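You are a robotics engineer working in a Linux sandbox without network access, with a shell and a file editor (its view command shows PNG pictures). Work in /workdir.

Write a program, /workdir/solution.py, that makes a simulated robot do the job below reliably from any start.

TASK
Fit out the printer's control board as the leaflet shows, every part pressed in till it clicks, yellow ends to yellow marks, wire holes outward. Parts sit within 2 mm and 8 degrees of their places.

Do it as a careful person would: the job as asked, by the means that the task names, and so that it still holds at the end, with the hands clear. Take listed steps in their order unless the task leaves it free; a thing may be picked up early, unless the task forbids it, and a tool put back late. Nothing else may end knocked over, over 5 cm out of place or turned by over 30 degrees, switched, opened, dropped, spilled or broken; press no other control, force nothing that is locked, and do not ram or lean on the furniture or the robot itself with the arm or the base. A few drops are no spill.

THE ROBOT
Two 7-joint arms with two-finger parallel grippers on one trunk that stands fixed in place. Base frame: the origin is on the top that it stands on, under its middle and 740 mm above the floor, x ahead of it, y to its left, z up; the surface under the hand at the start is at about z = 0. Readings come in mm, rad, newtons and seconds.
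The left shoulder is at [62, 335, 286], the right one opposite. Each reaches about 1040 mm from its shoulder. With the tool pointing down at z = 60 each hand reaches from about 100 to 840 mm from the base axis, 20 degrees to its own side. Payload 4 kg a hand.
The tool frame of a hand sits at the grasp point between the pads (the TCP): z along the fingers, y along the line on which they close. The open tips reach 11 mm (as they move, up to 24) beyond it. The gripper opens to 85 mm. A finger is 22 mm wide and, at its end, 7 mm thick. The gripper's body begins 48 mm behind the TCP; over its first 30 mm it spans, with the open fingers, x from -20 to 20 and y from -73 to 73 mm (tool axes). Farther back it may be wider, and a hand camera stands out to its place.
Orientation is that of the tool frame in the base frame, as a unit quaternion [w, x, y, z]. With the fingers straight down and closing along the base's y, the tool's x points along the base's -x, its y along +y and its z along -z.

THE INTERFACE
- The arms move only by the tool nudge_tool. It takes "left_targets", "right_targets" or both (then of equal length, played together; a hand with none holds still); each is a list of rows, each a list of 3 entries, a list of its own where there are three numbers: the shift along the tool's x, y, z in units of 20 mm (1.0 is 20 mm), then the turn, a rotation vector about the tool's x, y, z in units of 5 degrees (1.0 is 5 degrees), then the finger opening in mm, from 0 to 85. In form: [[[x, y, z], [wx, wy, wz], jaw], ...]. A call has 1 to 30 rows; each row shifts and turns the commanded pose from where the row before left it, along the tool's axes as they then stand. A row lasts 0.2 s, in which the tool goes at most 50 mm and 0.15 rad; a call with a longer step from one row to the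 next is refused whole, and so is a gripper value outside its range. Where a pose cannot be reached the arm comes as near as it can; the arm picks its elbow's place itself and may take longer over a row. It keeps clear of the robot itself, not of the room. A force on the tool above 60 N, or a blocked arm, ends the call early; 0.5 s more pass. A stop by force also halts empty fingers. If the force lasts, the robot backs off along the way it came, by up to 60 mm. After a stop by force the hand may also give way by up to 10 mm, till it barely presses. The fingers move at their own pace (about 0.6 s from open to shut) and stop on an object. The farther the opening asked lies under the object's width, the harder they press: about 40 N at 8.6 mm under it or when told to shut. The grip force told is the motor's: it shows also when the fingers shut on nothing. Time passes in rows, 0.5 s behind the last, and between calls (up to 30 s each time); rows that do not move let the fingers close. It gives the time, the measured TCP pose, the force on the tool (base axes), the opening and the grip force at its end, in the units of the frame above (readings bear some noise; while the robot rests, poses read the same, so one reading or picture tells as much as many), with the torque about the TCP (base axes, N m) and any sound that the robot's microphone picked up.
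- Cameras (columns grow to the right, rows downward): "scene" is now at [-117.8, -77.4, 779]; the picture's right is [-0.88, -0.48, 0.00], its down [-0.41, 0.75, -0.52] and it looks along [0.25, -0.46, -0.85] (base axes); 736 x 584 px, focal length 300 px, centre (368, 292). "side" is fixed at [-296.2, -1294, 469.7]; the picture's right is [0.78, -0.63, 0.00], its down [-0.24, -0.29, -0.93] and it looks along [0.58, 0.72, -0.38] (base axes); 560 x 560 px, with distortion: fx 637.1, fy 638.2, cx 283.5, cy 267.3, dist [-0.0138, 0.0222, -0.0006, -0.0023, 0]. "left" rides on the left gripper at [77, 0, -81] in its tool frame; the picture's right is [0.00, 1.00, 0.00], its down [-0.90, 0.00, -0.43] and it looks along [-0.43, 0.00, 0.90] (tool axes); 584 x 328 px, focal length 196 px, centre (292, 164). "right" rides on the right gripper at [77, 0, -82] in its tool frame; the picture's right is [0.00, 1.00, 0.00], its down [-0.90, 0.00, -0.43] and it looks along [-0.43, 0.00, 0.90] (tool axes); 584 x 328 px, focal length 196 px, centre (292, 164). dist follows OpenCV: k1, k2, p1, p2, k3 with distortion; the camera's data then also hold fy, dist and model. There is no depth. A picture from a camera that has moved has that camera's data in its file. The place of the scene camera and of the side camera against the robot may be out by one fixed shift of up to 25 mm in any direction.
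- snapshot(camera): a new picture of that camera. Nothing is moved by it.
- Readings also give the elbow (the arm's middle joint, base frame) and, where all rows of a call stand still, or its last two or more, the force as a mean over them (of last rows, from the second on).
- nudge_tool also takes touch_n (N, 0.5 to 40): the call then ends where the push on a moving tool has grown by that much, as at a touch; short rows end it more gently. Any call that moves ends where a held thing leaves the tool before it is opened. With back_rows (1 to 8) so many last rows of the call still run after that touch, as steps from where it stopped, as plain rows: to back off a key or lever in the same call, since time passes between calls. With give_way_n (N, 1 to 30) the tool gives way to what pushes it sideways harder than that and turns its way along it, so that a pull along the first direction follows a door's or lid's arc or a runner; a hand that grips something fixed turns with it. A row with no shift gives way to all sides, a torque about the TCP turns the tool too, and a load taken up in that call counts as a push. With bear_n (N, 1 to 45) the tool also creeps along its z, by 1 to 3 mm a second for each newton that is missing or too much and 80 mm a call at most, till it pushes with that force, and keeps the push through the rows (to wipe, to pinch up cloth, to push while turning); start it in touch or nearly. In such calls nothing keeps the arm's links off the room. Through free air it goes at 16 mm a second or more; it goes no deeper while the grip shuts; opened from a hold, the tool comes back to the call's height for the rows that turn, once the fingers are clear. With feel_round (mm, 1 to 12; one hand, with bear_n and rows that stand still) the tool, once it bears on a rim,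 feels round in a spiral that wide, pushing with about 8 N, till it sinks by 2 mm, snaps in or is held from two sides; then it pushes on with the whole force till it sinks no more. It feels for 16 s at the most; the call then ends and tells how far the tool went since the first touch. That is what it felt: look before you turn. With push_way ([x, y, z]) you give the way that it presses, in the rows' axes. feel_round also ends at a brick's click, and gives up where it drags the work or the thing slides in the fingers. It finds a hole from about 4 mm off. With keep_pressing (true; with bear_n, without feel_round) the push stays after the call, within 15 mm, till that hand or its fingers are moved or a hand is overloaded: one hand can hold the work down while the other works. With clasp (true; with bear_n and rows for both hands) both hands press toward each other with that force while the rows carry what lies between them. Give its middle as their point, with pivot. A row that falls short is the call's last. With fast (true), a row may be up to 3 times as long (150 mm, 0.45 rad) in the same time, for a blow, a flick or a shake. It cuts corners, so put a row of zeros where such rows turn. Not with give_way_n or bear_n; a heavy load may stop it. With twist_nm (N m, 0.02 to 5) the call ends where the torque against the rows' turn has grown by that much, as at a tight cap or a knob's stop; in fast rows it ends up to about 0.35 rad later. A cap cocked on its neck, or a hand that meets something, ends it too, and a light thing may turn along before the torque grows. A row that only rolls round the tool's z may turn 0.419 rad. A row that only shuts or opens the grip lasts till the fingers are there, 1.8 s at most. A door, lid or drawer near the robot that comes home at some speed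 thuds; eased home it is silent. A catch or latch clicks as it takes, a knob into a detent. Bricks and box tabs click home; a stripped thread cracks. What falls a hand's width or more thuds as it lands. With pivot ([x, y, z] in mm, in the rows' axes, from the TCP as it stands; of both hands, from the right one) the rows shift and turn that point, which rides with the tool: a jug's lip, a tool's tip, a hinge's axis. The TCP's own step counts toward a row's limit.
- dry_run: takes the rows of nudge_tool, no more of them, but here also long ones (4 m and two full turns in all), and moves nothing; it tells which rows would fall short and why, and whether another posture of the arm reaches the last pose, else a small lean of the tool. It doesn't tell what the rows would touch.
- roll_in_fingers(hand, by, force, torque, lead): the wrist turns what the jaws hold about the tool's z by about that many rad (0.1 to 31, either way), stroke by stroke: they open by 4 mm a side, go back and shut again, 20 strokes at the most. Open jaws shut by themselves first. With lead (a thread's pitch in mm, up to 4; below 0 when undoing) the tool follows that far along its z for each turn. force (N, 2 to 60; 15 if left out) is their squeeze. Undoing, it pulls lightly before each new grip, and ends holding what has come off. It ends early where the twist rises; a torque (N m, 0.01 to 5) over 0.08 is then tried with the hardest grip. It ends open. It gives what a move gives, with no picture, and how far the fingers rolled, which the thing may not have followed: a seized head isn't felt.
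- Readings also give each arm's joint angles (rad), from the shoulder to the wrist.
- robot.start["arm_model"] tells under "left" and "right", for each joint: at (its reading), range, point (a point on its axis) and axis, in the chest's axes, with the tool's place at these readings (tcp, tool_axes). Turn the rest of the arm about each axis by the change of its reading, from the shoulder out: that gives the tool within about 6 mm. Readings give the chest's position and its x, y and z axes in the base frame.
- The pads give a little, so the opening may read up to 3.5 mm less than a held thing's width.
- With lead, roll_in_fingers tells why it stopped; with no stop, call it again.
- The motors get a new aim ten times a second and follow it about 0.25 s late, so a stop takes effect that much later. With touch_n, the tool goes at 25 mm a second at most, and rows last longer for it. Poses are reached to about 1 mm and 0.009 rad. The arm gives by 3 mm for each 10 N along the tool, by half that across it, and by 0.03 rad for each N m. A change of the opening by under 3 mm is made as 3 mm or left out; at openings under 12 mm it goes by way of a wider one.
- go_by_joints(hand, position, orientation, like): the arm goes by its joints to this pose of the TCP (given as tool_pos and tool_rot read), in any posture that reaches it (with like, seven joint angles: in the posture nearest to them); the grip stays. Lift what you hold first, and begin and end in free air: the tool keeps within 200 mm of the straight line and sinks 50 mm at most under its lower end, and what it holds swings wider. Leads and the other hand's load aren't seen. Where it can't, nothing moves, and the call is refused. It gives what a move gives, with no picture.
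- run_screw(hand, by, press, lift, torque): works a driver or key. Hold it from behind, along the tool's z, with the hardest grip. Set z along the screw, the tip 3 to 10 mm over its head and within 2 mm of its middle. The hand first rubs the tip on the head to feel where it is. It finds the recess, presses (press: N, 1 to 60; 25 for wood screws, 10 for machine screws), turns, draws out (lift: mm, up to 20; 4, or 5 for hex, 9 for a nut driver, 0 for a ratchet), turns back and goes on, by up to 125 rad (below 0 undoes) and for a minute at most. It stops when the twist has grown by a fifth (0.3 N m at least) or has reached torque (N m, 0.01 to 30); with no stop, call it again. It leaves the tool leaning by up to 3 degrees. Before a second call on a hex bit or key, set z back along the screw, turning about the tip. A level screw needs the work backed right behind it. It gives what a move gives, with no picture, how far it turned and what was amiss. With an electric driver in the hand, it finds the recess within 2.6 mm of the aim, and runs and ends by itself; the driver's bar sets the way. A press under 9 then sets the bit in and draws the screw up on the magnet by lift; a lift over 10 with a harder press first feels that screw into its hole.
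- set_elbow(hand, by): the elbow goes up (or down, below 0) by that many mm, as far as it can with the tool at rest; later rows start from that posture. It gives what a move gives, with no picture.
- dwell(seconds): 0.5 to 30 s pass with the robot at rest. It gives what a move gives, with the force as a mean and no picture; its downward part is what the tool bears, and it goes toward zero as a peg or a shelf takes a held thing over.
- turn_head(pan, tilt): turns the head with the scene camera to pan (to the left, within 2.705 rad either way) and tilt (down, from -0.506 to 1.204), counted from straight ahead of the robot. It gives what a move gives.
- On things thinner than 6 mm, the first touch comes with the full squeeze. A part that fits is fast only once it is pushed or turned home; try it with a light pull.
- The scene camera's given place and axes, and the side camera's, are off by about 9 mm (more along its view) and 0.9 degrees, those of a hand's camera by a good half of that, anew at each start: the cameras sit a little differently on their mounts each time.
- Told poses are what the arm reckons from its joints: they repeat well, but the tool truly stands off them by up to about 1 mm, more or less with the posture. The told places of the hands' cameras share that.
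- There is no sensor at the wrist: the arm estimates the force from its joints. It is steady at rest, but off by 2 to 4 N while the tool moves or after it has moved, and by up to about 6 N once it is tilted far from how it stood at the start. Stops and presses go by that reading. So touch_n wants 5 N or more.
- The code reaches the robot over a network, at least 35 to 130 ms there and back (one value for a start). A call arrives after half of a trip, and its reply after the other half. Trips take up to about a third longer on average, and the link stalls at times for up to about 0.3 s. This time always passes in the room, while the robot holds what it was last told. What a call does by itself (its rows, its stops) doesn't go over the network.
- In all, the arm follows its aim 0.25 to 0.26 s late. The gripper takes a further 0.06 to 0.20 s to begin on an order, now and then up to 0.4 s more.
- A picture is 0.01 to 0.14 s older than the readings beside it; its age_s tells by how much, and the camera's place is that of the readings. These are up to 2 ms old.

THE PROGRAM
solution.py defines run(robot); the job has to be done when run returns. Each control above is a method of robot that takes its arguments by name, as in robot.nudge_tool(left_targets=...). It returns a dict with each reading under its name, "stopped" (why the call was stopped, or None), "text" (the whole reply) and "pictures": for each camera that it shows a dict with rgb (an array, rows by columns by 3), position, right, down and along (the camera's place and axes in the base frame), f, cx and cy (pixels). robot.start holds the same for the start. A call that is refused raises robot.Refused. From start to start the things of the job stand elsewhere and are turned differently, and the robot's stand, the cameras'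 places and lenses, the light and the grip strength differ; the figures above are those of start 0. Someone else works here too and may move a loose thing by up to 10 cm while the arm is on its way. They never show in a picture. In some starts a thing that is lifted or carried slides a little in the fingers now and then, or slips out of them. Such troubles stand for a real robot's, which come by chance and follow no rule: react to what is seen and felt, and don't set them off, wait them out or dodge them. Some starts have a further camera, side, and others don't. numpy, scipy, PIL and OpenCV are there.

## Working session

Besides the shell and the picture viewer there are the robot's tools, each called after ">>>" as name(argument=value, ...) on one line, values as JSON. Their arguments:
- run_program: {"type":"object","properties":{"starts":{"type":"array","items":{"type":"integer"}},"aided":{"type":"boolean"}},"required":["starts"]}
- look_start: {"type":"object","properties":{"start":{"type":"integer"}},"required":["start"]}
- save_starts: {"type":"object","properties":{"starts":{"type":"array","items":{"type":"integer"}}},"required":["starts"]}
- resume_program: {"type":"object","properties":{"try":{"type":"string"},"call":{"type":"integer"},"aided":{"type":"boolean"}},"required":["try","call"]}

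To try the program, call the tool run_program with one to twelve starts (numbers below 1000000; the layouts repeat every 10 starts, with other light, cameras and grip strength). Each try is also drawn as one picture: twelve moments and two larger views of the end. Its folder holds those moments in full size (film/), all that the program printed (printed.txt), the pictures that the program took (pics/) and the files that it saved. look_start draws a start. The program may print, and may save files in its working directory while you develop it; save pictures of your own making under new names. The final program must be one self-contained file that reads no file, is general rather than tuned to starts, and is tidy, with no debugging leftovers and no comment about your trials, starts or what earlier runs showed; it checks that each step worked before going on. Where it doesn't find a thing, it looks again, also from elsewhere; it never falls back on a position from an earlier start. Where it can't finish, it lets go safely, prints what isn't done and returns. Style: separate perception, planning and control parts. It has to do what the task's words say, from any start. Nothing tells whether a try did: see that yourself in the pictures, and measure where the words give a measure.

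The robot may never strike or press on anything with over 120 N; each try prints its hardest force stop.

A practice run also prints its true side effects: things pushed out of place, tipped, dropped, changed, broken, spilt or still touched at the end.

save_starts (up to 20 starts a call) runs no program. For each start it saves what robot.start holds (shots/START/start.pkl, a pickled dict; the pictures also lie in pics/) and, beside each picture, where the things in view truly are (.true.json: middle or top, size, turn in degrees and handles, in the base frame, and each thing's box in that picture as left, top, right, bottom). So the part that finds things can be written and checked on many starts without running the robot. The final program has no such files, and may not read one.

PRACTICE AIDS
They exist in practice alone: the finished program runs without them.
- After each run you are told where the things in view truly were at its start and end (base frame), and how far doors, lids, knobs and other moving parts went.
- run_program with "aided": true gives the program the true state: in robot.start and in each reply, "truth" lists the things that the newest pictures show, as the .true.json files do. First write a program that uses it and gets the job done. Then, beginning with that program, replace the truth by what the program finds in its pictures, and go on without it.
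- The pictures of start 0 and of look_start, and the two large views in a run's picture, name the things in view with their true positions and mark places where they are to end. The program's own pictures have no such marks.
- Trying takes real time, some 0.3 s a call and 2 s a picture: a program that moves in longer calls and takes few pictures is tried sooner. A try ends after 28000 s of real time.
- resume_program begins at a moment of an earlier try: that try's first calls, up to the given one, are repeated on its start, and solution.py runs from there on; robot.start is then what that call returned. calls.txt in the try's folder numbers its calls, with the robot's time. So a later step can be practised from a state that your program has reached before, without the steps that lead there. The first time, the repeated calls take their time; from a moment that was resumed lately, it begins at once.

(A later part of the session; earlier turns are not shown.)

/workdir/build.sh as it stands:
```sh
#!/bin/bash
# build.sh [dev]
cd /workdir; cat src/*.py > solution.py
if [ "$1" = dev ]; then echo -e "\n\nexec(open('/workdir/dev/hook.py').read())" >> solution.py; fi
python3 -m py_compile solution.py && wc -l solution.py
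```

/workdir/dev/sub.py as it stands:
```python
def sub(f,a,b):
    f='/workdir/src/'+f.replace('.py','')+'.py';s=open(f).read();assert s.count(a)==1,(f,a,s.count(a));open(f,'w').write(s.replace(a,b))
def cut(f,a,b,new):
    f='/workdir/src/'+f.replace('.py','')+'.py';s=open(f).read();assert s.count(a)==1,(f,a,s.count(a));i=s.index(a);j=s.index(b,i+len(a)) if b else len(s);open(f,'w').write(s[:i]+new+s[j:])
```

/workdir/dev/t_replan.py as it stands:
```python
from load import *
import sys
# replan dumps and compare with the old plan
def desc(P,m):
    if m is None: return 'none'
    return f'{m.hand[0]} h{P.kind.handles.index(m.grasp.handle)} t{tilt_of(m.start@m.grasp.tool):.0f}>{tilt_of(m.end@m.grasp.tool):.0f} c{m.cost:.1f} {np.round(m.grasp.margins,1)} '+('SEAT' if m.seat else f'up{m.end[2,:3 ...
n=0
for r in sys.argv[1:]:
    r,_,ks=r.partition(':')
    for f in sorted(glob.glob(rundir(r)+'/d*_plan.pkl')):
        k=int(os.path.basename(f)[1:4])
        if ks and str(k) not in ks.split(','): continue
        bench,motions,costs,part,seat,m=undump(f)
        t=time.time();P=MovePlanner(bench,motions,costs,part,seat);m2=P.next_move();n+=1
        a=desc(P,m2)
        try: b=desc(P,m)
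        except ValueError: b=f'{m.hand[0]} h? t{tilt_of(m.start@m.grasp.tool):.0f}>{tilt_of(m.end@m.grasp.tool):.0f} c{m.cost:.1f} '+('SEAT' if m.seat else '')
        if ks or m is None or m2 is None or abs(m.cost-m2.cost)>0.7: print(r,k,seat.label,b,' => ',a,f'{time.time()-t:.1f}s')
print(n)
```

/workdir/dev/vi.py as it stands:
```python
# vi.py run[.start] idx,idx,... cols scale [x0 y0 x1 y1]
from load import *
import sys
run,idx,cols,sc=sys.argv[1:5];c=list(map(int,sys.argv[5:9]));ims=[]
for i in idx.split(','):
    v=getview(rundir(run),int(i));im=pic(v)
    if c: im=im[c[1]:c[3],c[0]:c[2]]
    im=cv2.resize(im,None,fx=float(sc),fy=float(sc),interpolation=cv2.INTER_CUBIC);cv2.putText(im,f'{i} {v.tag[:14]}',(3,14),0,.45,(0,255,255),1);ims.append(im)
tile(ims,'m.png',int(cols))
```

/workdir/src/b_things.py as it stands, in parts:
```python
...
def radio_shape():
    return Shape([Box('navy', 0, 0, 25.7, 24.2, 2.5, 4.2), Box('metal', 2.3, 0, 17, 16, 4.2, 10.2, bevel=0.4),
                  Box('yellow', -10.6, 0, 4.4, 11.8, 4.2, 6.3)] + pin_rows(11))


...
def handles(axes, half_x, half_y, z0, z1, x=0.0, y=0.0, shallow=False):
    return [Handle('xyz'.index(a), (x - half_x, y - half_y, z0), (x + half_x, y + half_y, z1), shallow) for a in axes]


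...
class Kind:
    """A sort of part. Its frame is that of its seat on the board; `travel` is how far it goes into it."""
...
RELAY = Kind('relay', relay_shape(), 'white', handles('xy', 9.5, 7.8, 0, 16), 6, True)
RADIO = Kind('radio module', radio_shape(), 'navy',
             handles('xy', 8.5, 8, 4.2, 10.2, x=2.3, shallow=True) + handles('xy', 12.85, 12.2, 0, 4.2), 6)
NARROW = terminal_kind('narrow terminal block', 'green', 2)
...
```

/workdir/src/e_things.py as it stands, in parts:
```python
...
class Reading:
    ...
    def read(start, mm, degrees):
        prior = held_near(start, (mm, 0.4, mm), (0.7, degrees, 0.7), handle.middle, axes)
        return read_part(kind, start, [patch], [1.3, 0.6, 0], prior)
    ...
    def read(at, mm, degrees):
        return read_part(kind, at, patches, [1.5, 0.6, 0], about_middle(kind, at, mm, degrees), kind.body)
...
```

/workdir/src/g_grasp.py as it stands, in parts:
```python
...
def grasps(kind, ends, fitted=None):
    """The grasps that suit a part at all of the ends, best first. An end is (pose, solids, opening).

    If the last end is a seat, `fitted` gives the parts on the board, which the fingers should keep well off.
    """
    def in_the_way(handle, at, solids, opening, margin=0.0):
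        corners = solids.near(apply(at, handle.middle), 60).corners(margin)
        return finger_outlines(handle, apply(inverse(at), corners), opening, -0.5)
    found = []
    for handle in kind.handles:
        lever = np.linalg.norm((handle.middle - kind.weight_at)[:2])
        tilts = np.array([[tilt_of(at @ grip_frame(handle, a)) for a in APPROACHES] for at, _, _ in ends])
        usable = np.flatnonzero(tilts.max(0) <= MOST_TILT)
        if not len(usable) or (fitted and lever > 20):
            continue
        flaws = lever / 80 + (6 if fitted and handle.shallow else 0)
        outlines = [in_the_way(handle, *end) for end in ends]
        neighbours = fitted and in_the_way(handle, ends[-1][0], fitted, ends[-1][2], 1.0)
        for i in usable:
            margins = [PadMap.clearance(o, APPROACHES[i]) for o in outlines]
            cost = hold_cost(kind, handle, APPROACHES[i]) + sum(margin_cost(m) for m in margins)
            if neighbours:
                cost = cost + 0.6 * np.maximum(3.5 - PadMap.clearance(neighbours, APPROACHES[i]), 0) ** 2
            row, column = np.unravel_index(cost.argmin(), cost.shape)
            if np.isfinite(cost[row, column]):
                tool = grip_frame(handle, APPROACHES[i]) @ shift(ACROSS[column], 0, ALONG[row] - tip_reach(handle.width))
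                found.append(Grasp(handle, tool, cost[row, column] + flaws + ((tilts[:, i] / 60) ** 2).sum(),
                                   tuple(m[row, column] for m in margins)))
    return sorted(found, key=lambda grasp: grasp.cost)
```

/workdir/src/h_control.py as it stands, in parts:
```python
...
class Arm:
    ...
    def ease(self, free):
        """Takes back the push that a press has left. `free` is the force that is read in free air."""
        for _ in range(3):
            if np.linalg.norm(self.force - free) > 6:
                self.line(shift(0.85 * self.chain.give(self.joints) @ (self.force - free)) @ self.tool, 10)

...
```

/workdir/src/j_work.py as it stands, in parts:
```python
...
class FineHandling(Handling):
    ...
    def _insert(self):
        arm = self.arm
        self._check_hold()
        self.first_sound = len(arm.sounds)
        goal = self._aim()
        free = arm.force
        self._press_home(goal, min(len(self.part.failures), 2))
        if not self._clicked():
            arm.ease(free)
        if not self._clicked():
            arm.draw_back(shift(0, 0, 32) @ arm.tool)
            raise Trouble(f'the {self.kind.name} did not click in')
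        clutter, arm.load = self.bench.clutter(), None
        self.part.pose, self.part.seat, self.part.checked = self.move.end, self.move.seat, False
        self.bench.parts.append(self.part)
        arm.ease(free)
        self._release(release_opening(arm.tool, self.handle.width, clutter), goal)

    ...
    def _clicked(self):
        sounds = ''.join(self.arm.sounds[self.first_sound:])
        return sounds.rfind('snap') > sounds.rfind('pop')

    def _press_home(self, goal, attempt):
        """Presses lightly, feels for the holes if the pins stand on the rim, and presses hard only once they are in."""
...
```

```bash
cd /workdir; grep -n '!!!' runs/034_start*/log.txt | grep -v "All parts\|real " | cut -c1-170; grep -l "hardest press of base" runs/034*/log.txt; grep -c "CARRY False" runs/034*/log.txt; grep -l Warning runs/034*/printed.txt; grep -n "passed its limit" runs/034_start71/log.txt | cut -c1-200; ls runs/034_start64/film
```

```text
runs/034_start61/log.txt:100:!!! X: the stepper driver no longer lies as it was seen
runs/034_start61/log.txt:1051:!!! RADIO: the right hand lost its hold
runs/034_start61/log.txt:1141:!!! RADIO: the radio module did not click in
runs/034_start64/log.txt:150:!!! Z2: the stepper driver no longer lies as it was seen
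runs/034_start64/log.txt:516:!!! Y: the right hand lost its part
runs/034_start64/log.txt:1520:!!! FANS: the right hand lost its part
runs/034_start67/log.txt:303:!!! Z1: the stepper driver no longer lies as it was seen
runs/034_start68/log.txt:474:!!! X: the left hand lost its part
runs/034_start68/log.txt:965:!!! RELAY: the right hand lost its part
runs/034_start68/log.txt:1137:!!! RADIO: the fingers did not close rightly on the radio module
runs/034_start68/log.txt:1178:!!! RADIO: the fingers did not close rightly on the radio module
runs/034_start70/log.txt:980:!!! RADIO: the radio module did not click in
runs/034_start71/log.txt:259:!!! Y: the stepper driver did not click in
runs/034_start71/log.txt:521:!!! Z1: the stepper driver did not click in
runs/034_start71/log.txt:1120:!!! RADIO: the right hand lost its hold
runs/034_start71/log.txt:1171:!!! RADIO: the right hand lost its hold
runs/034_start80/log.txt:925:!!! RADIO: the right hand lost its hold
runs/034_start89/log.txt:535:!!! X: the right hand lost its part
runs/034_start61/log.txt:1
runs/034_start62/log.txt:0
runs/034_start63/log.txt:0
runs/034_start64/log.txt:0
runs/034_start65/log.txt:0
runs/034_start66/log.txt:0
runs/034_start67/log.txt:0
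runs/034_start68/log.txt:1
runs/034_start70/log.txt:0
runs/034_start71/log.txt:1
runs/034_start80/log.txt:0
runs/034_start89/log.txt:0
1109:    #785 1483 nu18 r [ 182.3 -597.1   70.2] F [-11.2   6.2   2.5] g 16.0  stopped in row 6 (right hand): the force on the tool passed its limit at 60 N (the readings are from after the stop); the
00_0s.png
01_54s.png
02_114s.png
03_199s.png
04_320s.png
05_504s.png
06_777s.png
07_957s.png
08_1188s.png
09_1461s.png
10_1800s.png
11_2124s.png
```

View /workdir/runs/034_start64/film.png

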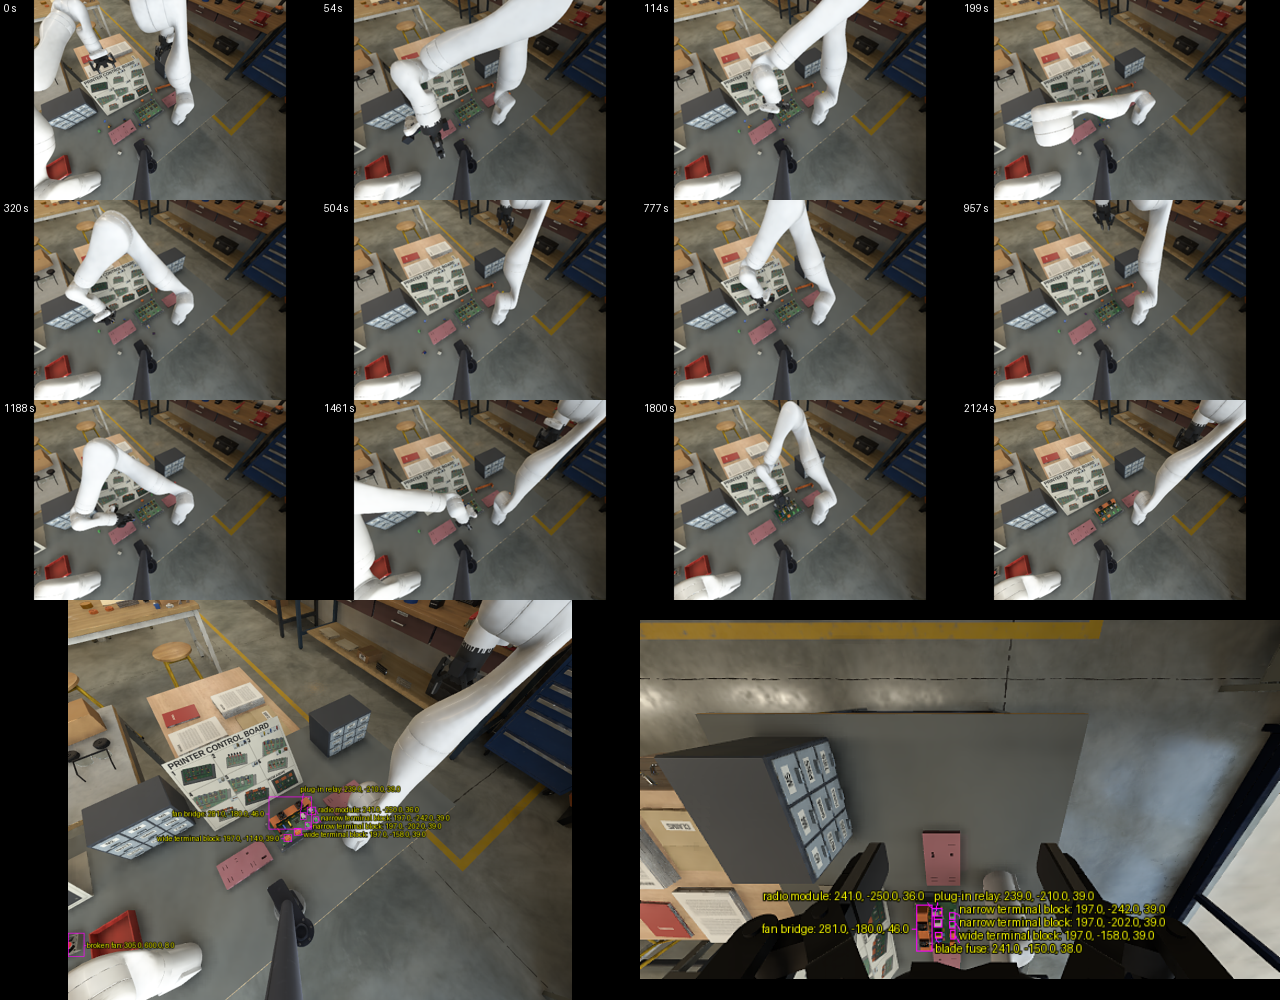

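```bash
cd /workdir && grep "view" runs/034_start64/log.txt | tail -3; for a in "61 1015 1145" "71 1075 1175"; do set -- $a; echo "=== $1"; W=210 dev/lg 34.$1 $2 $3 | grep -v " go \|ELBOW\|BOARD\|view "; done
```

```text
    #1124 2102 nu6 r [279.8 -42.7 101.9] F [ 0.   0.7 -0.8] g 85.2    _views<_any_views
   view 224 _views<_any_views
!!! real 3 troubles 2226s cpu 319s sim 2124s views 224 calls 1130 mem 368
=== 61
 CONF d117_conf 153 [0.1 -0.5 -0.] 0.2deg expl 0.56 TRUE radio module d[-0.4 -0.1 0.1] yaw148.0 tilt0
 #713 1296 nu7 r [44.7 -571.1 33.] F [-1.7 -1.5 2.] g 36.3 t11 feel_along<_get_round
 CONF d118_conf 154 [-0. 0. -0.] 0.2deg expl 0.36 TRUE radio module d[-0.4 -0.1 0.1] yaw148.0 tilt0
 #715 1297 nu3 r [44.7 -571.2 33.1] F [-1.6 -1.4 1.7] g 24.4 grip<_take
 #716 1299 nu5 r [44.7 -571.3 78.9] F [-0.8 0.1 -0.5] g 24.4 _lift<_take
 #718 1304 nu19 r [119.8 -622.6 95.4] F [-1.4 -0.4 -0.7] g 24.4 _carry<_c
 CARRY True 92mm 122deg 0.9s [-2.0, 0.6, -1.1, 2.2, 0.9, 0.9, 0.3]
 HAND d119_hand 155 [-0.2 -0.1 0. -0. -0.7 0.1] expl 0.69 0.2s TRUE radio module d[-1. -0.4 0.] yaw-90.0 tilt1
 #721 1307 nu5 r [193.2 -599.6 91.] F [-0.7 -0.4 0.1] g 24.4 _carry<_c
 CARRY True 77mm 1deg 0.6s [-1.7, 0.7, -1.0, 2.2, 0.9, 0.9, 0.1]
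 #723 1308 nu4 r [193.9 -599.5 74.2] F [-0.1 -0.3 1.1] g 24.4 t11 feel_along<_aim
 #725 1310 nu1 r [194. -600.1 71.9] F [-0.2 -0.3 0.8] g 24.4 t11 feel_along<_aim
 #726 1311 nu1 r [193.7 -599.4 70.3] F [0.1 -0.3 0.7] g 24.4 t11 _aim<_insert
 #727 1311 nu1 r [193.6 -599.6 69.3] F [0.2 -0.2 0.8] g 24.4 t11 _aim<_insert
 depth -2.0 at [-0.2 -0.1 8. -0. 0.1 -0.]
 #728 1313 nu4 r [194.7 -599.8 66.6] F [1.1 2.5 16.3] g 16.0 {'bear_n': 15.0} press<press
 #729 1314 nu3 r [194.5 -599.8 66.6] F [0.9 2.5 16.8] g 16.0 grip<press
 #731 1320 nu18 r [44.1 -570. 51.3] F [-0.7 -0.1 1.] g 16.0 _carry<_c
 CARRY False 153mm 122deg 1.0s [-2.1, 0.5, -0.5, 2.4, 0.4, 0.5, -0.9]
 #732 1321 nu1 r [44.7 -570.6 58.2] F [-0.5 -0.4 -0.1] g 16.0 _lay_down<_put_back
 HAND d120_hand 158 [1.3 -0.1 1.1 0.1 -0.4 -0.1] expl 0.61 0.3s TRUE radio module d[-0.3 -0.9 -1.3] yaw148.0 tilt7
 #734 1324 nu9 r [44.8 -571.7 35.3] F [-1. -0.6 2.9] g 16.0 t10 feel_along<_lower
 #736 1326 nu5 r [42.7 -575.2 70.2] F [-0.7 0. -0.6] g 36.8 draw_back<_release
 CONF d121_conf 159 [-0.2 -0.5 -0.] 0.3deg expl 0.57 TRUE radio module d[-0.7 -0.2 -0.1] yaw148.0 tilt0
!!! RADIO: the right hand lost its hold
 REC d122_rec [165, 166, 167] [45.9 -570.8 7.9] up [0. -0. 1.] [('radio mo', 0.59, 2902), ('radio mo', 0.29, 4904), ('radio mo', 0.24, 5238)] 2.6s TRUE radio module d[-0.9 -0.2 0.1] yaw148.0 tilt0
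 MOVE d123_plan RADIO radio module [45.9 -570.8 7.9] right h3 tilt 8>8 cost 3.3 [4. 1.9] SEAT 0.5s pad [-0.6 0. 25.3]
 #762 1362 nu1 r [158.6 -559.1 121.6] F [-0.6 -0.1 0.4] g 36.3 _reach
 #765 1373 nu2 r [42.1 -577.2 68.5] F [-1.4 -0.6 1.4] g 35.9 _reach
 CONF d124_conf 168 [-0.4 0.3 0.] 0.2deg expl 0.54 TRUE radio module d[-0.6 -0.5 0.1] yaw148.0 tilt0
 #767 1375 nu7 r [43.4 -573.5 33.1] F [-1.2 -0.4 0.5] g 35.9 t11 feel_along<_get_round
 CONF d125_conf 169 [0. 0.3 -0.] 0.0deg expl 0.54 TRUE radio module d[-0.6 -0.8 0.1] yaw148.0 tilt0
 #769 1376 nu1 r [44.5 -573.1 33.1] F [-1.4 -0.7 0.2] g 35.9 t10 _take
 #770 1378 nu3 r [44.5 -573. 33.1] F [-1.3 -0.7 0.1] g 24.4 grip<_take
 #771 1379 nu5 r [44.2 -572.6 78.3] F [-1.1 -1.7 -0.4] g 24.4 _lift<_take
 #773 1385 nu21 r [31.8 -648.5 81.6] F [-0.9 -0.1 0.4] g 24.4 _carry<_c
 #774 1390 nu18 r [5.4 -714.4 95.4] F [-0.8 -0.6 0.] g 24.4 _carry<_c
 #775 1392 se r [5.7 -714.3 95.] F [-0.1 -0.1 0.] g 24.4 hold_elbow_up<_h
 CARRY True 148mm 123deg 1.1s [-1.3, 0.5, 0.4, 2.0, -0.1, 0.6, -1.4]
 HAND d126_hand 170 [-0.1 -0.5 0.1 0.4 0.4 0.] expl 0.59 0.3s TRUE radio module d[-0.4 -0.7 -0.] yaw-89.0 tilt0
 #778 1394 nu4 r [108.4 -657.4 81.9] F [-1.3 -1.4 0.1] g 24.4 _carry<_c
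 #779 1396 nu3 r [193.5 -599. 91.8] F [-1.4 -0.6 -0.6] g 24.4 _carry<_c
 CARRY True 220mm 1deg 0.7s [-0.7, 0.4, 0.4, 2.2, -0.1, 0.6, -2.0]
 #781 1397 nu4 r [193.9 -600.3 74.5] F [-1.2 -0.6 0.3] g 24.4 t11 feel_along<_aim
 #783 1398 nu1 r [193.8 -600.6 72.] F [-1.3 -0.4 0.1] g 24.4 t11 feel_along<_aim
 #784 1399 nu1 r [193.7 -599.3 71.1] F [-1.3 -0.4 -0.3] g 24.4 t11 _aim<_insert
 #785 1400 nu1 r [193.3 -599.8 68.9] F [-1.6 -0.5 0.2] g 24.4 t11 _aim<_insert
 depth -1.3 at [-0.4 0. 7.3 0. -0.1 0.2]
 #786 1401 nu4 r [193.9 -600.2 64.3] F [-1.4 -1. 14.7] g 24.8 {'bear_n': 15.0} press<press
 PRESS [0.6 -0.4 -4.6] 0.6deg None None
 depth 3.3 at [0.2 -0.7 2.7 -0.5 -0.1 0.3]
 depth 3.3 at [0.2 -0.7 2.7 -0.5 -0.1 0.3]
 #787 1403 nu4 r [194.1 -599.9 64.1] F [-0.6 0.6 35.3] g 24.8 {'bear_n': 34.0} press<press
 PRESS [0.2 0.3 -0.2] 0.5deg None None
 depth 3.5 at [0.3 -0.6 2.5 -1. 0.2 0.2]
 #788 1404 nu4 r [194.2 -599.9 64.1] F [-0.7 0.4 35.6] g 24.8 {'bear_n': 37.0} press<press
 PRESS [0.1 0. 0.] 0.1deg None None
 #789 1405 nu1 r [194.8 -600.4 64.] F [-0.9 0.2 28.1] g 24.8 ease<_insert
 #790 1406 nu1 r [194.9 -600.6 64.] F [-0.7 2.3 23.5] g 24.8 ease<_insert
 #791 1406 nu1 r [194.9 -600.6 64.] F [-2.7 1.2 21.] g 24.8 ease<_insert
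 #792 1408 nu4 r [194.2 -599.5 89.4] F [-0.5 -0.6 -0.6] g 24.8 draw_back<_insert
 #793 1408 nu1 r [194.4 -600.9 96.7] F [-0.3 -0.4 0.2] g 24.8 draw_back<_insert
 #795 1414 nu18 r [44.8 -573.3 57.6] F [-0.4 -1.5 -0.3] g 24.8 _carry<_c
 CARRY True 157mm 123deg 0.8s [-1.1, 0.6, 0.9, 2.4, -0.8, 0.7, -2.7]
 HAND d127_hand 173 [-0.4 -0.3 -0. -0.1 2.3 0.3] expl 0.63 0.2s TRUE radio module d[0.1 -0.5 1.8] yaw145.0 tilt15
 #797 1416 nu9 r [44.6 -572.6 33.9] F [-1.7 -0.3 3.1] g 24.8 t10 feel_along<_lower
 #799 1419 nu5 r [42.9 -576.6 69.] F [-1. 0.3 0.4] g 36.3 draw_back<_release
 CONF d128_conf 174 [2.7 0.9 -0.] 0.6deg expl 0.33 TRUE radio module d[1.9 2.1 -0.1] yaw146.0 tilt0
!!! RADIO: the radio module did not click in
=== 71
 SEAT d114_seat relay [154, 155] expl 0.92 [(0.4, 2.0, 0.99), (0.5, 1.7, 1.02)] 0.3s TRUE plug-in relay d[0.4 -0.5 0.4] yaw-89.0 tilt0
 MOVE d115_plan RADIO radio module [93.7 -531.5 8.] right h3 tilt 16>16 cost 4.8 [4. 1.5] SEAT 2.8s pad [-1.8 -0. 26.9]
 #762 1452 nu1 r [136.7 -561.6 115.6] F [0.2 -0.3 -1.4] g 36.4 _reach
 #765 1457 nu2 r [84.3 -546. 67.7] F [-1.4 1.6 -0.2] g 36.4 _reach
 CONF d116_conf 156 [0.1 -0.4 0.] 0.9deg expl 0.67 TRUE radio module d[0.1 -0.2 -0.] yaw148.0 tilt0
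 #767 1460 nu7 r [89.2 -539.5 33.4] F [-1.1 0.3 0.] g 36.4 t11 feel_along<_get_round
 CONF d117_conf 157 [0.1 -0.2 0.] 0.3deg expl 0.65 TRUE radio module d[-0. -0. -0.] yaw148.0 tilt0
 #769 1462 nu3 r [89.1 -539.8 33.6] F [-1.2 0.4 0.2] g 24.4 grip<_take
 #770 1464 nu5 r [88.9 -539.7 78.6] F [-1.7 1.3 -0.9] g 24.4 _lift<_take
 #772 1469 nu18 r [140.7 -738.3 95.2] F [0.5 0.8 -1.3] g 24.4 _carry<_c
 CARRY True 206mm 123deg 0.8s [-1.4, 0.6, -0.3, 1.8, 0.5, 0.9, 0.8]
 HAND d118_hand 158 [-0.6 -0. -0.4 0.2 -0.5 -0.3] expl 0.72 0.2s TRUE radio module d[-1. -0.7 0.] yaw-89.0 tilt1
 #775 1472 nu5 r [199.7 -599.5 91.1] F [-0.1 0. -0.6] g 24.4 _carry<_c
 CARRY True 151mm 0deg 0.5s [-1.1, 0.5, -0.3, 2.1, 0.5, 0.8, 0.4]
 #777 1474 nu4 r [199.4 -599.6 74.1] F [1.1 0.8 0.8] g 24.4 t11 feel_along<_aim
 #779 1475 nu1 r [199.8 -599.5 72.1] F [0.7 1.2 1.2] g 24.4 t11 feel_along<_aim
 #780 1476 nu1 r [199.5 -599.7 70.8] F [0.3 1. 1.5] g 24.4 t11 _aim<_insert
 #781 1477 nu1 r [199.7 -599.4 69.2] F [-0.2 0.1 0.3] g 24.4 t11 _aim<_insert
 depth -2.0 at [0. 0. 8. -0.1 0.1 -0.]
 #782 1479 nu4 r [201.1 -599.5 63.9] F [2.1 -0.4 13.7] g 16.0 {'bear_n': 15.0} press<press
 #783 1480 nu3 r [201.1 -599.4 63.9] F [2. -0.5 14.] g 16.0 grip<press
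 #785 1483 nu18 r [182.3 -597.1 70.2] F [-11.2 6.2 2.5] g 16.0 STOP: the force on the tool passed its limit at 60 N (the readings are from after the stop); the commanded pose is now the measured one {'stopped i
 CARRY False 127mm 122deg 0.8s [-1.2, 0.5, -0.2, 2.1, 0.3, 0.7, 0.3]
 #786 1484 nu2 r [187.4 -600.7 130.9] F [-1.3 0.3 -0.9] g 16.0 _lay_down<_put_back
 #789 1489 nu2 r [89.6 -540. 58.9] F [-1.7 1. -0.6] g 16.0 _lay_down<_put_back
 HAND d119_hand 161 [0.2 0.1 2.5 -0.1 -14.7 0.3] expl 0.76 0.2s TRUE radio module d[-0.4 -1.4 -1.7] yaw147.0 tilt19
 #791 1492 nu9 r [89.4 -540.1 36.7] F [0.3 2.4 -0.2] g 16.0 t10 feel_along<_lower
 #793 1494 nu5 r [84.6 -547.4 71.5] F [-0.8 0. -0.5] g 36.8 draw_back<_release
!!! RADIO: the right hand lost its hold
 REC d120_rec [162, 163, 164] [96. -529.4 8.1] up [0. -0. 1.] [('radio mo', 0.67, 3972), ('radio mo', 0.38, 5645), ('radio mo', 0.39, 5933)] 2.5s TRUE radio module d[1. -0.6 -0.1] yaw147.0 tilt0
 MOVE d121_plan RADIO radio module [96. -529.4 8.1] right h3 tilt 20>20 cost 5.0 [4. 1.5] SEAT 1.6s pad [1.4 0. 27.7]
 #805 1515 nu1 r [82.2 -514.9 121.6] F [-0.1 0.2 -0.9] g 36.4 _reach
 #808 1525 nu2 r [84.1 -547.5 67.5] F [-1.5 0.5 -0.9] g 36.4 _reach
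 CONF d122_conf 165 [-0.1 0.2 -0.] 0.6deg expl 0.84 TRUE radio module d[1. -0.8 -0.1] yaw147.0 tilt0
 #810 1528 nu7 r [90.1 -537.6 33.6] F [-0.2 0.2 -0.2] g 36.4 t11 feel_along<_get_round
 CONF d123_conf 166 [-0. 0.4 -0.] 1.0deg expl 0.67 TRUE radio module d[1. -1.3 -0.1] yaw147.0 tilt0
 #812 1530 nu3 r [90.2 -537.7 33.8] F [0.3 -0.1 -0.8] g 24.4 grip<_take
 #813 1531 nu5 r [89.6 -537.7 79.6] F [-0.4 -0.2 -1.3] g 24.4 _lift<_take
 #815 1536 nu12 r [70.6 -601.7 83.4] F [-0.9 1.7 0.8] g 24.4 _carry<_c
 #816 1540 nu13 r [53.4 -670. 83.3] F [1. 0.3 -0.5] g 24.4 _carry<_c
 #817 1543 nu15 r [37. -741. 95.1] F [-0.1 0.9 -0.3] g 24.4 _carry<_c
 #818 1546 se r [37.1 -741.2 95.1] F [0.2 -0.7 -2.] g 24.4 hold_elbow_up<_h
 CARRY True 211mm 123deg 1.6s [-1.1, 0.6, 0.4, 1.9, 0.2, 0.7, -1.9]
 HAND d124_hand 167 [0.3 0.1 0.6 -0.2 1.3 0.2] expl 0.76 0.2s TRUE radio module d[-0.3 -0. 0.5] yaw-91.0 tilt1
 #821 1549 nu6 r [201.6 -598.6 92.2] F [-0.5 0.4 -1.2] g 24.4 _carry<_c
 CARRY True 217mm 1deg 0.8s [-0.6, 0.5, 0.3, 2.1, 0.2, 0.8, -2.4]
 #823 1551 nu4 r [200.1 -599.5 75.9] F [0.2 -0.4 -0.3] g 24.4 t11 feel_along<_aim
 #825 1552 nu1 r [201.3 -599.1 73.9] F [0.3 0.5 -1.4] g 24.4 t11 feel_along<_aim
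 #826 1553 nu1 r [200.5 -599.3 71.4] F [1.2 0.7 -0.7] g 24.4 t11 _aim<_insert
 #827 1554 nu1 r [201.3 -600.1 70.1] F [-0.2 0.9 -0.6] g 24.4 t11 _aim<_insert
 depth -1.6 at [0.2 -0.3 7.6 0.2 -0.1 -0.1]
 #828 1556 nu4 r [202.9 -599.7 63.4] F [3.1 2. 14.] g 16.4 {'bear_n': 15.0} press<press
 #829 1557 nu3 r [202.9 -599.7 63.4] F [3.2 1.7 13.8] g 16.0 grip<press
 #831 1560 nu18 r [135.1 -578.1 68.6] F [-0.4 -0.2 -0.5] g 0.0 STOP: the held thing left the tool; the commanded pose is now the measured one {'stopped in row 6 (right hand)': 'the held thing left the tool; the
 #832 1561 nu3 r [135.1 -578.1 68.5] F [0.4 -0.6 -0.1] g 0.0 grip<_carry
!!! RADIO: the right hand lost its hold
```

```bash
cd /workdir && python3 dev/vi.py 34.64 223,224 2 1.3
```

```text
(no output)
```

View /workdir/pics/m.png

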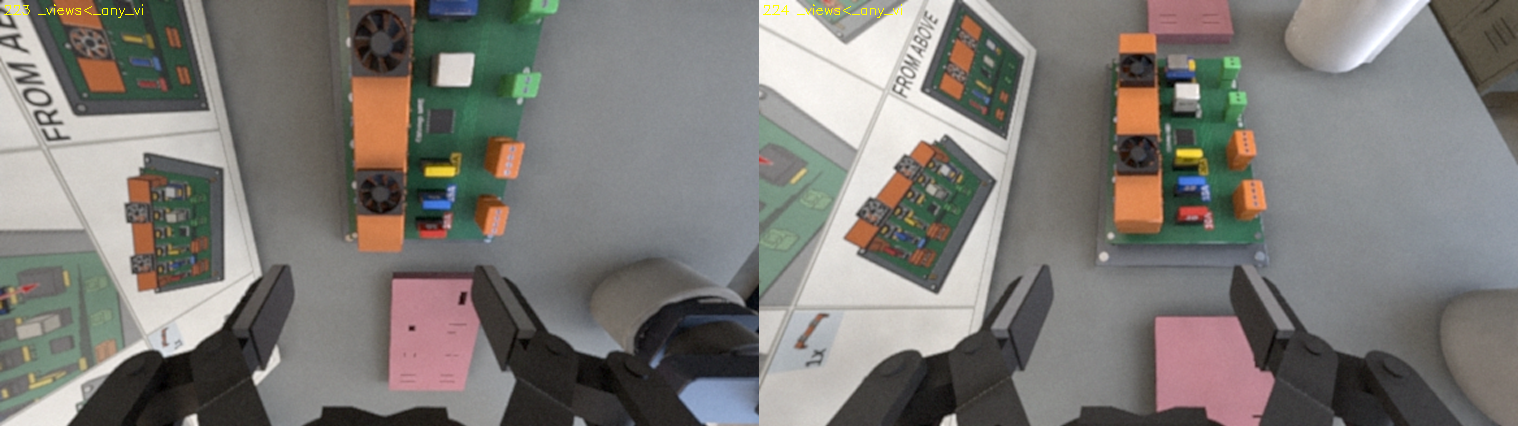

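```bash
cd /workdir && for a in "71 225 260" "71 490 522" "68 1110 1180" "70 945 982"; do set -- $a; echo "=== $1"; W=190 dev/lg 34.$1 $2 $3 | grep -v " go \|ELBOW\|BOARD\|view \|_carry\|ease<\|draw_back\|CARRY\|_aim"; done; grep -h "MOVE.*RADIO.*SEAT" runs/034*/log.txt | cut -c1-150
```

```text
=== 71
 depth -1.6 at [-0.3 0.3 7.6 0. -0.1 -0.1]
 #176 395 nu4 r [236.2 -500.1 72.1] F [-1.3 0.3 14.3] g 10.8 {'bear_n': 15.0} press<press
 PRESS [0.3 -0.5 -1.] 0.5deg None None
 depth -0.6 at [-0.1 -0.5 6.6 -0.3 0.1 0.2]
 #177 412 nu4 r [236.4 -499.9 70.9] F [-2.6 -1.6 7.8] g 10.8 {'bear_n': 18.0, 'feel_round': 2.0} {'the right tool went since the first touch': [0.1, 0.2, -1.3]} press<press
 PRESS [0.2 0.2 -1.2] 1.3deg None None
 depth 0.5 at [-0.3 -0.3 5.5 -0.1 0.9 1.2]
 depth 0.5 at [-0.3 -0.3 5.5 -0.1 0.9 1.2]
 HAND d022_hand 39 [0.2 -0. 0.2 -0. 2.2 0.] expl 0.76 0.2s TRUE stepper driver d[2.4 -1.7 0.7] yaw46.0 tilt3
 #186 428 nu9 r [255. -686.1 37.8] F [-1.4 1.4 0.6] g 10.8 t10 feel_along<_lower
 CONF d023_conf 40 [-0.6 0.1 -0.] 0.7deg expl 0.61 TRUE stepper driver d[3.1 -3.5 0.] yaw46.0 tilt0
!!! Y: the stepper driver did not click in
=== 71
 depth -1.7 at [-0.4 -0.3 7.7 -0.1 0.1 -0.3]
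 #361 755 nu4 r [232.7 -549.5 69.] F [0.9 0.3 15.4] g 13.2 {'bear_n': 15.0} press<press
 PRESS [0. 0.4 -2.4] 0.7deg None None
 depth 0.5 at [-0.4 0.5 5.5 0.6 0. -0.2]
 #362 772 nu4 r [232.7 -549.9 66.7] F [-1. 5.1 6.2] g 13.2 {'bear_n': 18.0, 'feel_round': 2.0} {'the right tool went since the first touch': [0.1, -0.3, -2.3]} press<press
 PRESS [0. -0.4 -2.3] 1.0deg None None
 depth 2.6 at [-0.8 0.2 3.4 0.9 0.2 0.7]
 #363 773 nu4 r [233. -550.8 64.6] F [1.6 5.1 31.3] g 13.2 {'bear_n': 34.0} press<press
 PRESS [0.3 -0.9 -2.1] 1.0deg None None
 depth 4.7 at [-0.9 -0.6 1.3 1.1 0.4 1.6]
 #364 774 nu4 r [232.9 -550.9 64.6] F [1. 4. 32.8] g 13.2 {'bear_n': 34.0} press<press
 PRESS [-0.1 -0.1 0.] 0.2deg None None
 HAND d054_hand 81 [-1.7 -0.2 -4.7 0. 4.2 -0.1] expl 0.87 0.3s TRUE stepper driver d[-4.9 0.6 -0.3] yaw165.0 tilt100
 #374 793 nu9 r [42.7 -587.3 22.8] F [-3.2 2.3 4.5] g 12.8 t10 feel_along<_lower
 CONF d055_conf 82 [0. -0.3 -0.] 0.6deg expl 0.79 TRUE stepper driver d[-0.3 -0.9 -0.3] yaw165.0 tilt100
!!! Z1: the stepper driver did not click in
=== 68
 REC d125_rec [160, 161, 162] [336.5 -286.4 7.9] up [-0. 0. 1.] [('radio mo', 0.75, 4074), ('radio mo', 0.4, 7468), ('radio mo', 0.48, 8234)] 3.3s TRUE radio module d[0.5 -0.6 0.1] yaw90.0 t
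 MOVE d126_plan RADIO radio module [336.5 -286.4 7.9] left h3 tilt 0>0 cost 3.0 [4. 1.9] SEAT 0.6s pad [0.2 0. 24.1]
 #822 1516 nu2 l [336.7 -286.2 67.6] F [0.1 1.7 2.] g 36.8 _reach
 CONF d127_conf 163 [-0.1 0.7 0.] 0.2deg expl 0.79 TRUE radio module d[0.6 -1.3 0.1] yaw90.0 tilt0
 #824 1518 nu7 l [335.8 -285.5 31.2] F [-0.7 1.4 1.3] g 36.8 t11 feel_along<_get_round
 CONF d128_conf 164 [-0.1 -0. -0.] 0.5deg expl 0.78 TRUE radio module d[0.6 -1.3 0.1] yaw90.0 tilt0
 #826 1519 nu1 l [335.9 -285.6 31.7] F [-0.7 1.4 1.4] g 36.8 t10 _take
 #827 1521 nu3 l [336.3 -286.4 33.7] F [-1.1 2.5 4.2] g 16.0 grip<_take
!!! RADIO: the fingers did not close rightly on the radio module
 REC d129_rec [165, 166, 167] [336.3 -286.6 7.9] up [-0. -0. 1.] [('radio mo', 0.75, 4624), ('radio mo', 0.4, 8553), ('radio mo', 0.46, 9607)] 3.4s TRUE radio module d[0.7 -0.4 0.1] yaw89.0 
 MOVE d130_plan RADIO radio module [336.3 -286.6 7.9] left h3 tilt 0>0 cost 3.0 [4. 1.9] SEAT 0.5s pad [-0.2 -0. 24.1]
 #858 1585 nu2 l [335.4 -286.8 68.6] F [-1.4 0.6 0.] g 36.4 _reach
 CONF d131_conf 168 [0.1 0.1 -0.] 0.3deg expl 0.75 TRUE radio module d[0.6 -0.5 0.1] yaw89.0 tilt0
 #860 1588 nu7 l [335.7 -286.9 30.9] F [-1.6 1.3 1.2] g 36.4 t11 feel_along<_get_round
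 CONF d132_conf 169 [0.1 -0. -0.] 0.2deg expl 0.64 TRUE radio module d[0.5 -0.5 0.1] yaw89.0 tilt0
 #862 1589 nu2 l [336.2 -286.7 33.] F [-2.1 1.3 0.7] g 36.4 t10 _take
 #863 1591 nu3 l [336.4 -287.3 33.9] F [-2.7 2.2 3.9] g 16.0 grip<_take
!!! RADIO: the fingers did not close rightly on the radio module
=== 70
 depth -1.8 at [0.4 -0.5 7.8 -0.1 0.3 -0.1]
 #668 1236 nu4 r [253. -549. 64.1] F [1. -0.7 9.9] g 24.4 {'bear_n': 15.0} press<press
 PRESS [1.3 0.4 -5.6] 0.2deg None None
 depth 3.8 at [1.8 -0.2 2.2 -0.2 0.2 -0.1]
 depth 3.8 at [1.8 -0.2 2.2 -0.2 0.2 -0.1]
 #669 1237 nu4 r [253. -549.1 61.1] F [0.2 -2.9 35.] g 24.4 {'bear_n': 34.0} press<press
 PRESS [0. -0.1 -3.] 0.3deg None None
 depth 6.8 at [1.9 -0.2 -0.8 -0.1 -0.1 -0.1]
 #670 1239 nu4 r [253. -549. 60.9] F [0.7 -2. 34.4] g 24.4 {'bear_n': 34.0} press<press
 PRESS [0. 0.1 -0.2] 0.2deg None None
 HAND d104_hand 136 [-0.7 -0.7 -0.3 -0.1 1.1 -0.1] expl 0.56 0.3s TRUE radio module d[-1.8 1.5 3.4] yaw138.0 tilt20
 #680 1254 nu9 r [38.6 -517.5 34.1] F [-0.3 0.4 1.3] g 20.8 t10 feel_along<_lower
 CONF d105_conf 137 [1.8 2.8 -0.] 1.1deg expl 0.59 TRUE radio module d[0.5 0.8 -0.1] yaw137.0 tilt0
!!! RADIO: the radio module did not click in
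 MOVE d116_plan RADIO radio module [  46.3 -568.4    7.9] right h3 tilt 8>8 cost 3.4 [4.  1.9] SEAT 0.6s pad [ 0.6  0.  25.3]
 MOVE d123_plan RADIO radio module [  45.9 -570.8    7.9] right h3 tilt 8>8 cost 3.3 [4.  1.9] SEAT 0.5s pad [-0.6  0.  25.3]
 MOVE d137_plan RADIO radio module [ 332.6 -474.7    8.1] right h2 tilt 4>4 cost 0.8 [4. 4.] SEAT 0.5s pad [ 0.2  0.  21.3]
 MOVE d090_plan RADIO radio module [ 159.5 -656.2    8. ] right h2 tilt 52>52 cost 2.9 [2.2 3.8] SEAT 0.7s pad [-5.   0.  20.5]
 MOVE d097_plan RADIO radio module [  62.4 -198.4    8. ] left h2 tilt 8>8 cost 1.8 [4. 4.] SEAT 0.6s pad [-0.2  0.  20.9]
 MOVE d121_plan RADIO radio module [ 140.4 -112.1    7.9] left h2 tilt 4>4 cost 1.8 [4. 4.] SEAT 0.7s pad [-0.2 -0.  21.3]
 MOVE d113_plan RADIO radio module [  57.2 -512.8    7.9] right h2 tilt 24>24 cost 1.3 [2.4 4. ] SEAT 0.6s pad [ 0.2  0.  21.7]
 MOVE d120_plan RADIO radio module [ 332.  -523.7    8.1] right h2 tilt 4>4 cost 0.6 [4. 4.] SEAT 0.4s pad [ 0.2  0.  21.3]
 MOVE d110_plan RADIO radio module [ 389.3 -333.2    7.9] left h2 tilt 12>12 cost 1.9 [3.8 4. ] SEAT 0.7s pad [ 0.2  0.  21.3]
 MOVE d126_plan RADIO radio module [ 336.5 -286.4    7.9] left h3 tilt 0>0 cost 3.0 [4.  1.9] SEAT 0.6s pad [ 0.2  0.  24.1]
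 MOVE d130_plan RADIO radio module [ 336.3 -286.6    7.9] left h3 tilt 0>0 cost 3.0 [4.  1.9] SEAT 0.5s pad [-0.2 -0.  24.1]
 MOVE d136_plan RADIO radio module [ 379.8 -115.2    7.9] right h2 tilt 28>28 cost 1.8 [2.2 3.8] SEAT 0.6s pad [ 0.2  0.  22.1]
 MOVE d100_plan RADIO radio module [  46.  -510.2    8. ] right h3 tilt 20>20 cost 5.5 [4.  1.5] SEAT 3.7s pad [ 1.4  0.  27.7]
 MOVE d112_plan RADIO radio module [ 379.7 -476.2    8.1] right h2 tilt 4>4 cost 0.8 [4. 4.] SEAT 0.5s pad [-0.2 -0.  21.3]
 MOVE d115_plan RADIO radio module [  93.7 -531.5    8. ] right h3 tilt 16>16 cost 4.8 [4.  1.5] SEAT 2.8s pad [-1.8 -0.  26.9]
 MOVE d121_plan RADIO radio module [  96.  -529.4    8.1] right h3 tilt 20>20 cost 5.0 [4.  1.5] SEAT 1.6s pad [ 1.4  0.  27.7]
 MOVE d131_plan RADIO radio module [ 334.1 -477.     8.1] right h2 tilt 4>4 cost 0.6 [4. 4.] SEAT 0.4s pad [-0.2 -0.  21.3]
 MOVE d098_plan RADIO radio module [  45.4 -509.9    7.9] right h3 tilt 20>20 cost 5.4 [4.  1.5] SEAT 3.7s pad [ 1.4  0.  27.7]
 MOVE d109_plan RADIO radio module [ 380.8 -451.6    8.1] right h2 tilt 4>4 cost 0.8 [4. 4.] SEAT 0.4s pad [ 0.2  0.  21.3]
 MOVE d107_plan RADIO radio module [ 242.9 -349.9   16. ] left h2 tilt 4>4 cost 12.7 [2.3 4. ] SEAT 2.8s pad [-0.2 -0.  23.3]
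```

```bash
cd /workdir && cat > /tmp/e3.py <<'E'
exec(open('/workdir/dev/sub.py').read())
sub('b_things',"""RADIO = Kind('radio module', radio_shape(), 'navy',
             handles('xy', 8.5, 8, 4.2, 10.2, x=2.3, shallow=True) + handles('xy', 12.85, 12.2, 0, 4.2), 6)""",
"""RADIO = Kind('radio module', radio_shape(), 'navy', handles('xy', 8.5, 8, 4.2, 10.2, x=2.3, shallow=True)
             + handles('x', 12.85, 12.2, 0, 4.2) + handles('y', 12.85, 12.2, 0, 4.2, shallow=True), 6)""")
sub('g_grasp',"(6 if fitted and handle.shallow else 0)","(8 if fitted and handle.shallow else 0)")
sub('j_work',"""        self._press_home(goal, min(len(self.part.failures), 2))
        if not self._clicked():
            arm.ease(free)
        if not self._clicked():
""","""        with contextlib.suppress(Slipped):
            self._press_home(goal, min(len(self.part.failures), 2))
            if not self._clicked():
                arm.ease(free)
        if not self._clicked():
""")
E
python3 /tmp/e3.py; ./build.sh dev; dev/py dev/t_replan.py 34.61:116,123 34.68:126 34.70:100 34.71:115 34.62:90 34.89:107 33.60:128
```

```text
3513 solution.py
34.61 116 RADIO r h3 t8>8 c3.4 [4.  1.9] SEAT  =>  r h2 t64>64 c4.0 [2.4 4. ] SEAT 2.8s
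34.61 123 RADIO r h3 t8>8 c3.3 [4.  1.9] SEAT  =>  r h2 t64>64 c4.1 [2.4 4. ] SEAT 1.6s
34.68 126 RADIO l h3 t0>0 c3.0 [4.  1.9] SEAT  =>  l h2 t12>12 c3.5 [1.9 4. ] SEAT 0.5s
34.70 100 RADIO r h3 t20>20 c5.5 [4.  1.5] SEAT  =>  r h3 t24>24 c5.6 [2.4 2.6] up[0. 0. 1.] 1.9s
34.71 115 RADIO r h3 t16>16 c4.8 [4.  1.5] SEAT  =>  r h3 t24>24 c5.3 [2.3 4. ] up[0. 0. 1.] 2.3s
34.62 90 RADIO r h2 t52>52 c2.9 [2.2 3.8] SEAT  =>  r h2 t52>52 c2.9 [2.2 3.8] SEAT 0.5s
34.89 107 RADIO l h2 t4>4 c12.7 [2.3 4. ] SEAT  =>  l h2 t4>4 c12.7 [2.3 4. ] SEAT 1.6s
33.60 128 RADIO r h1 t24>24 c3.0 [4. 4.] SEAT  =>  r h2 t28>28 c5.5 [2.4 2.4] up[0. 0. 1.] 2.2s
8
```

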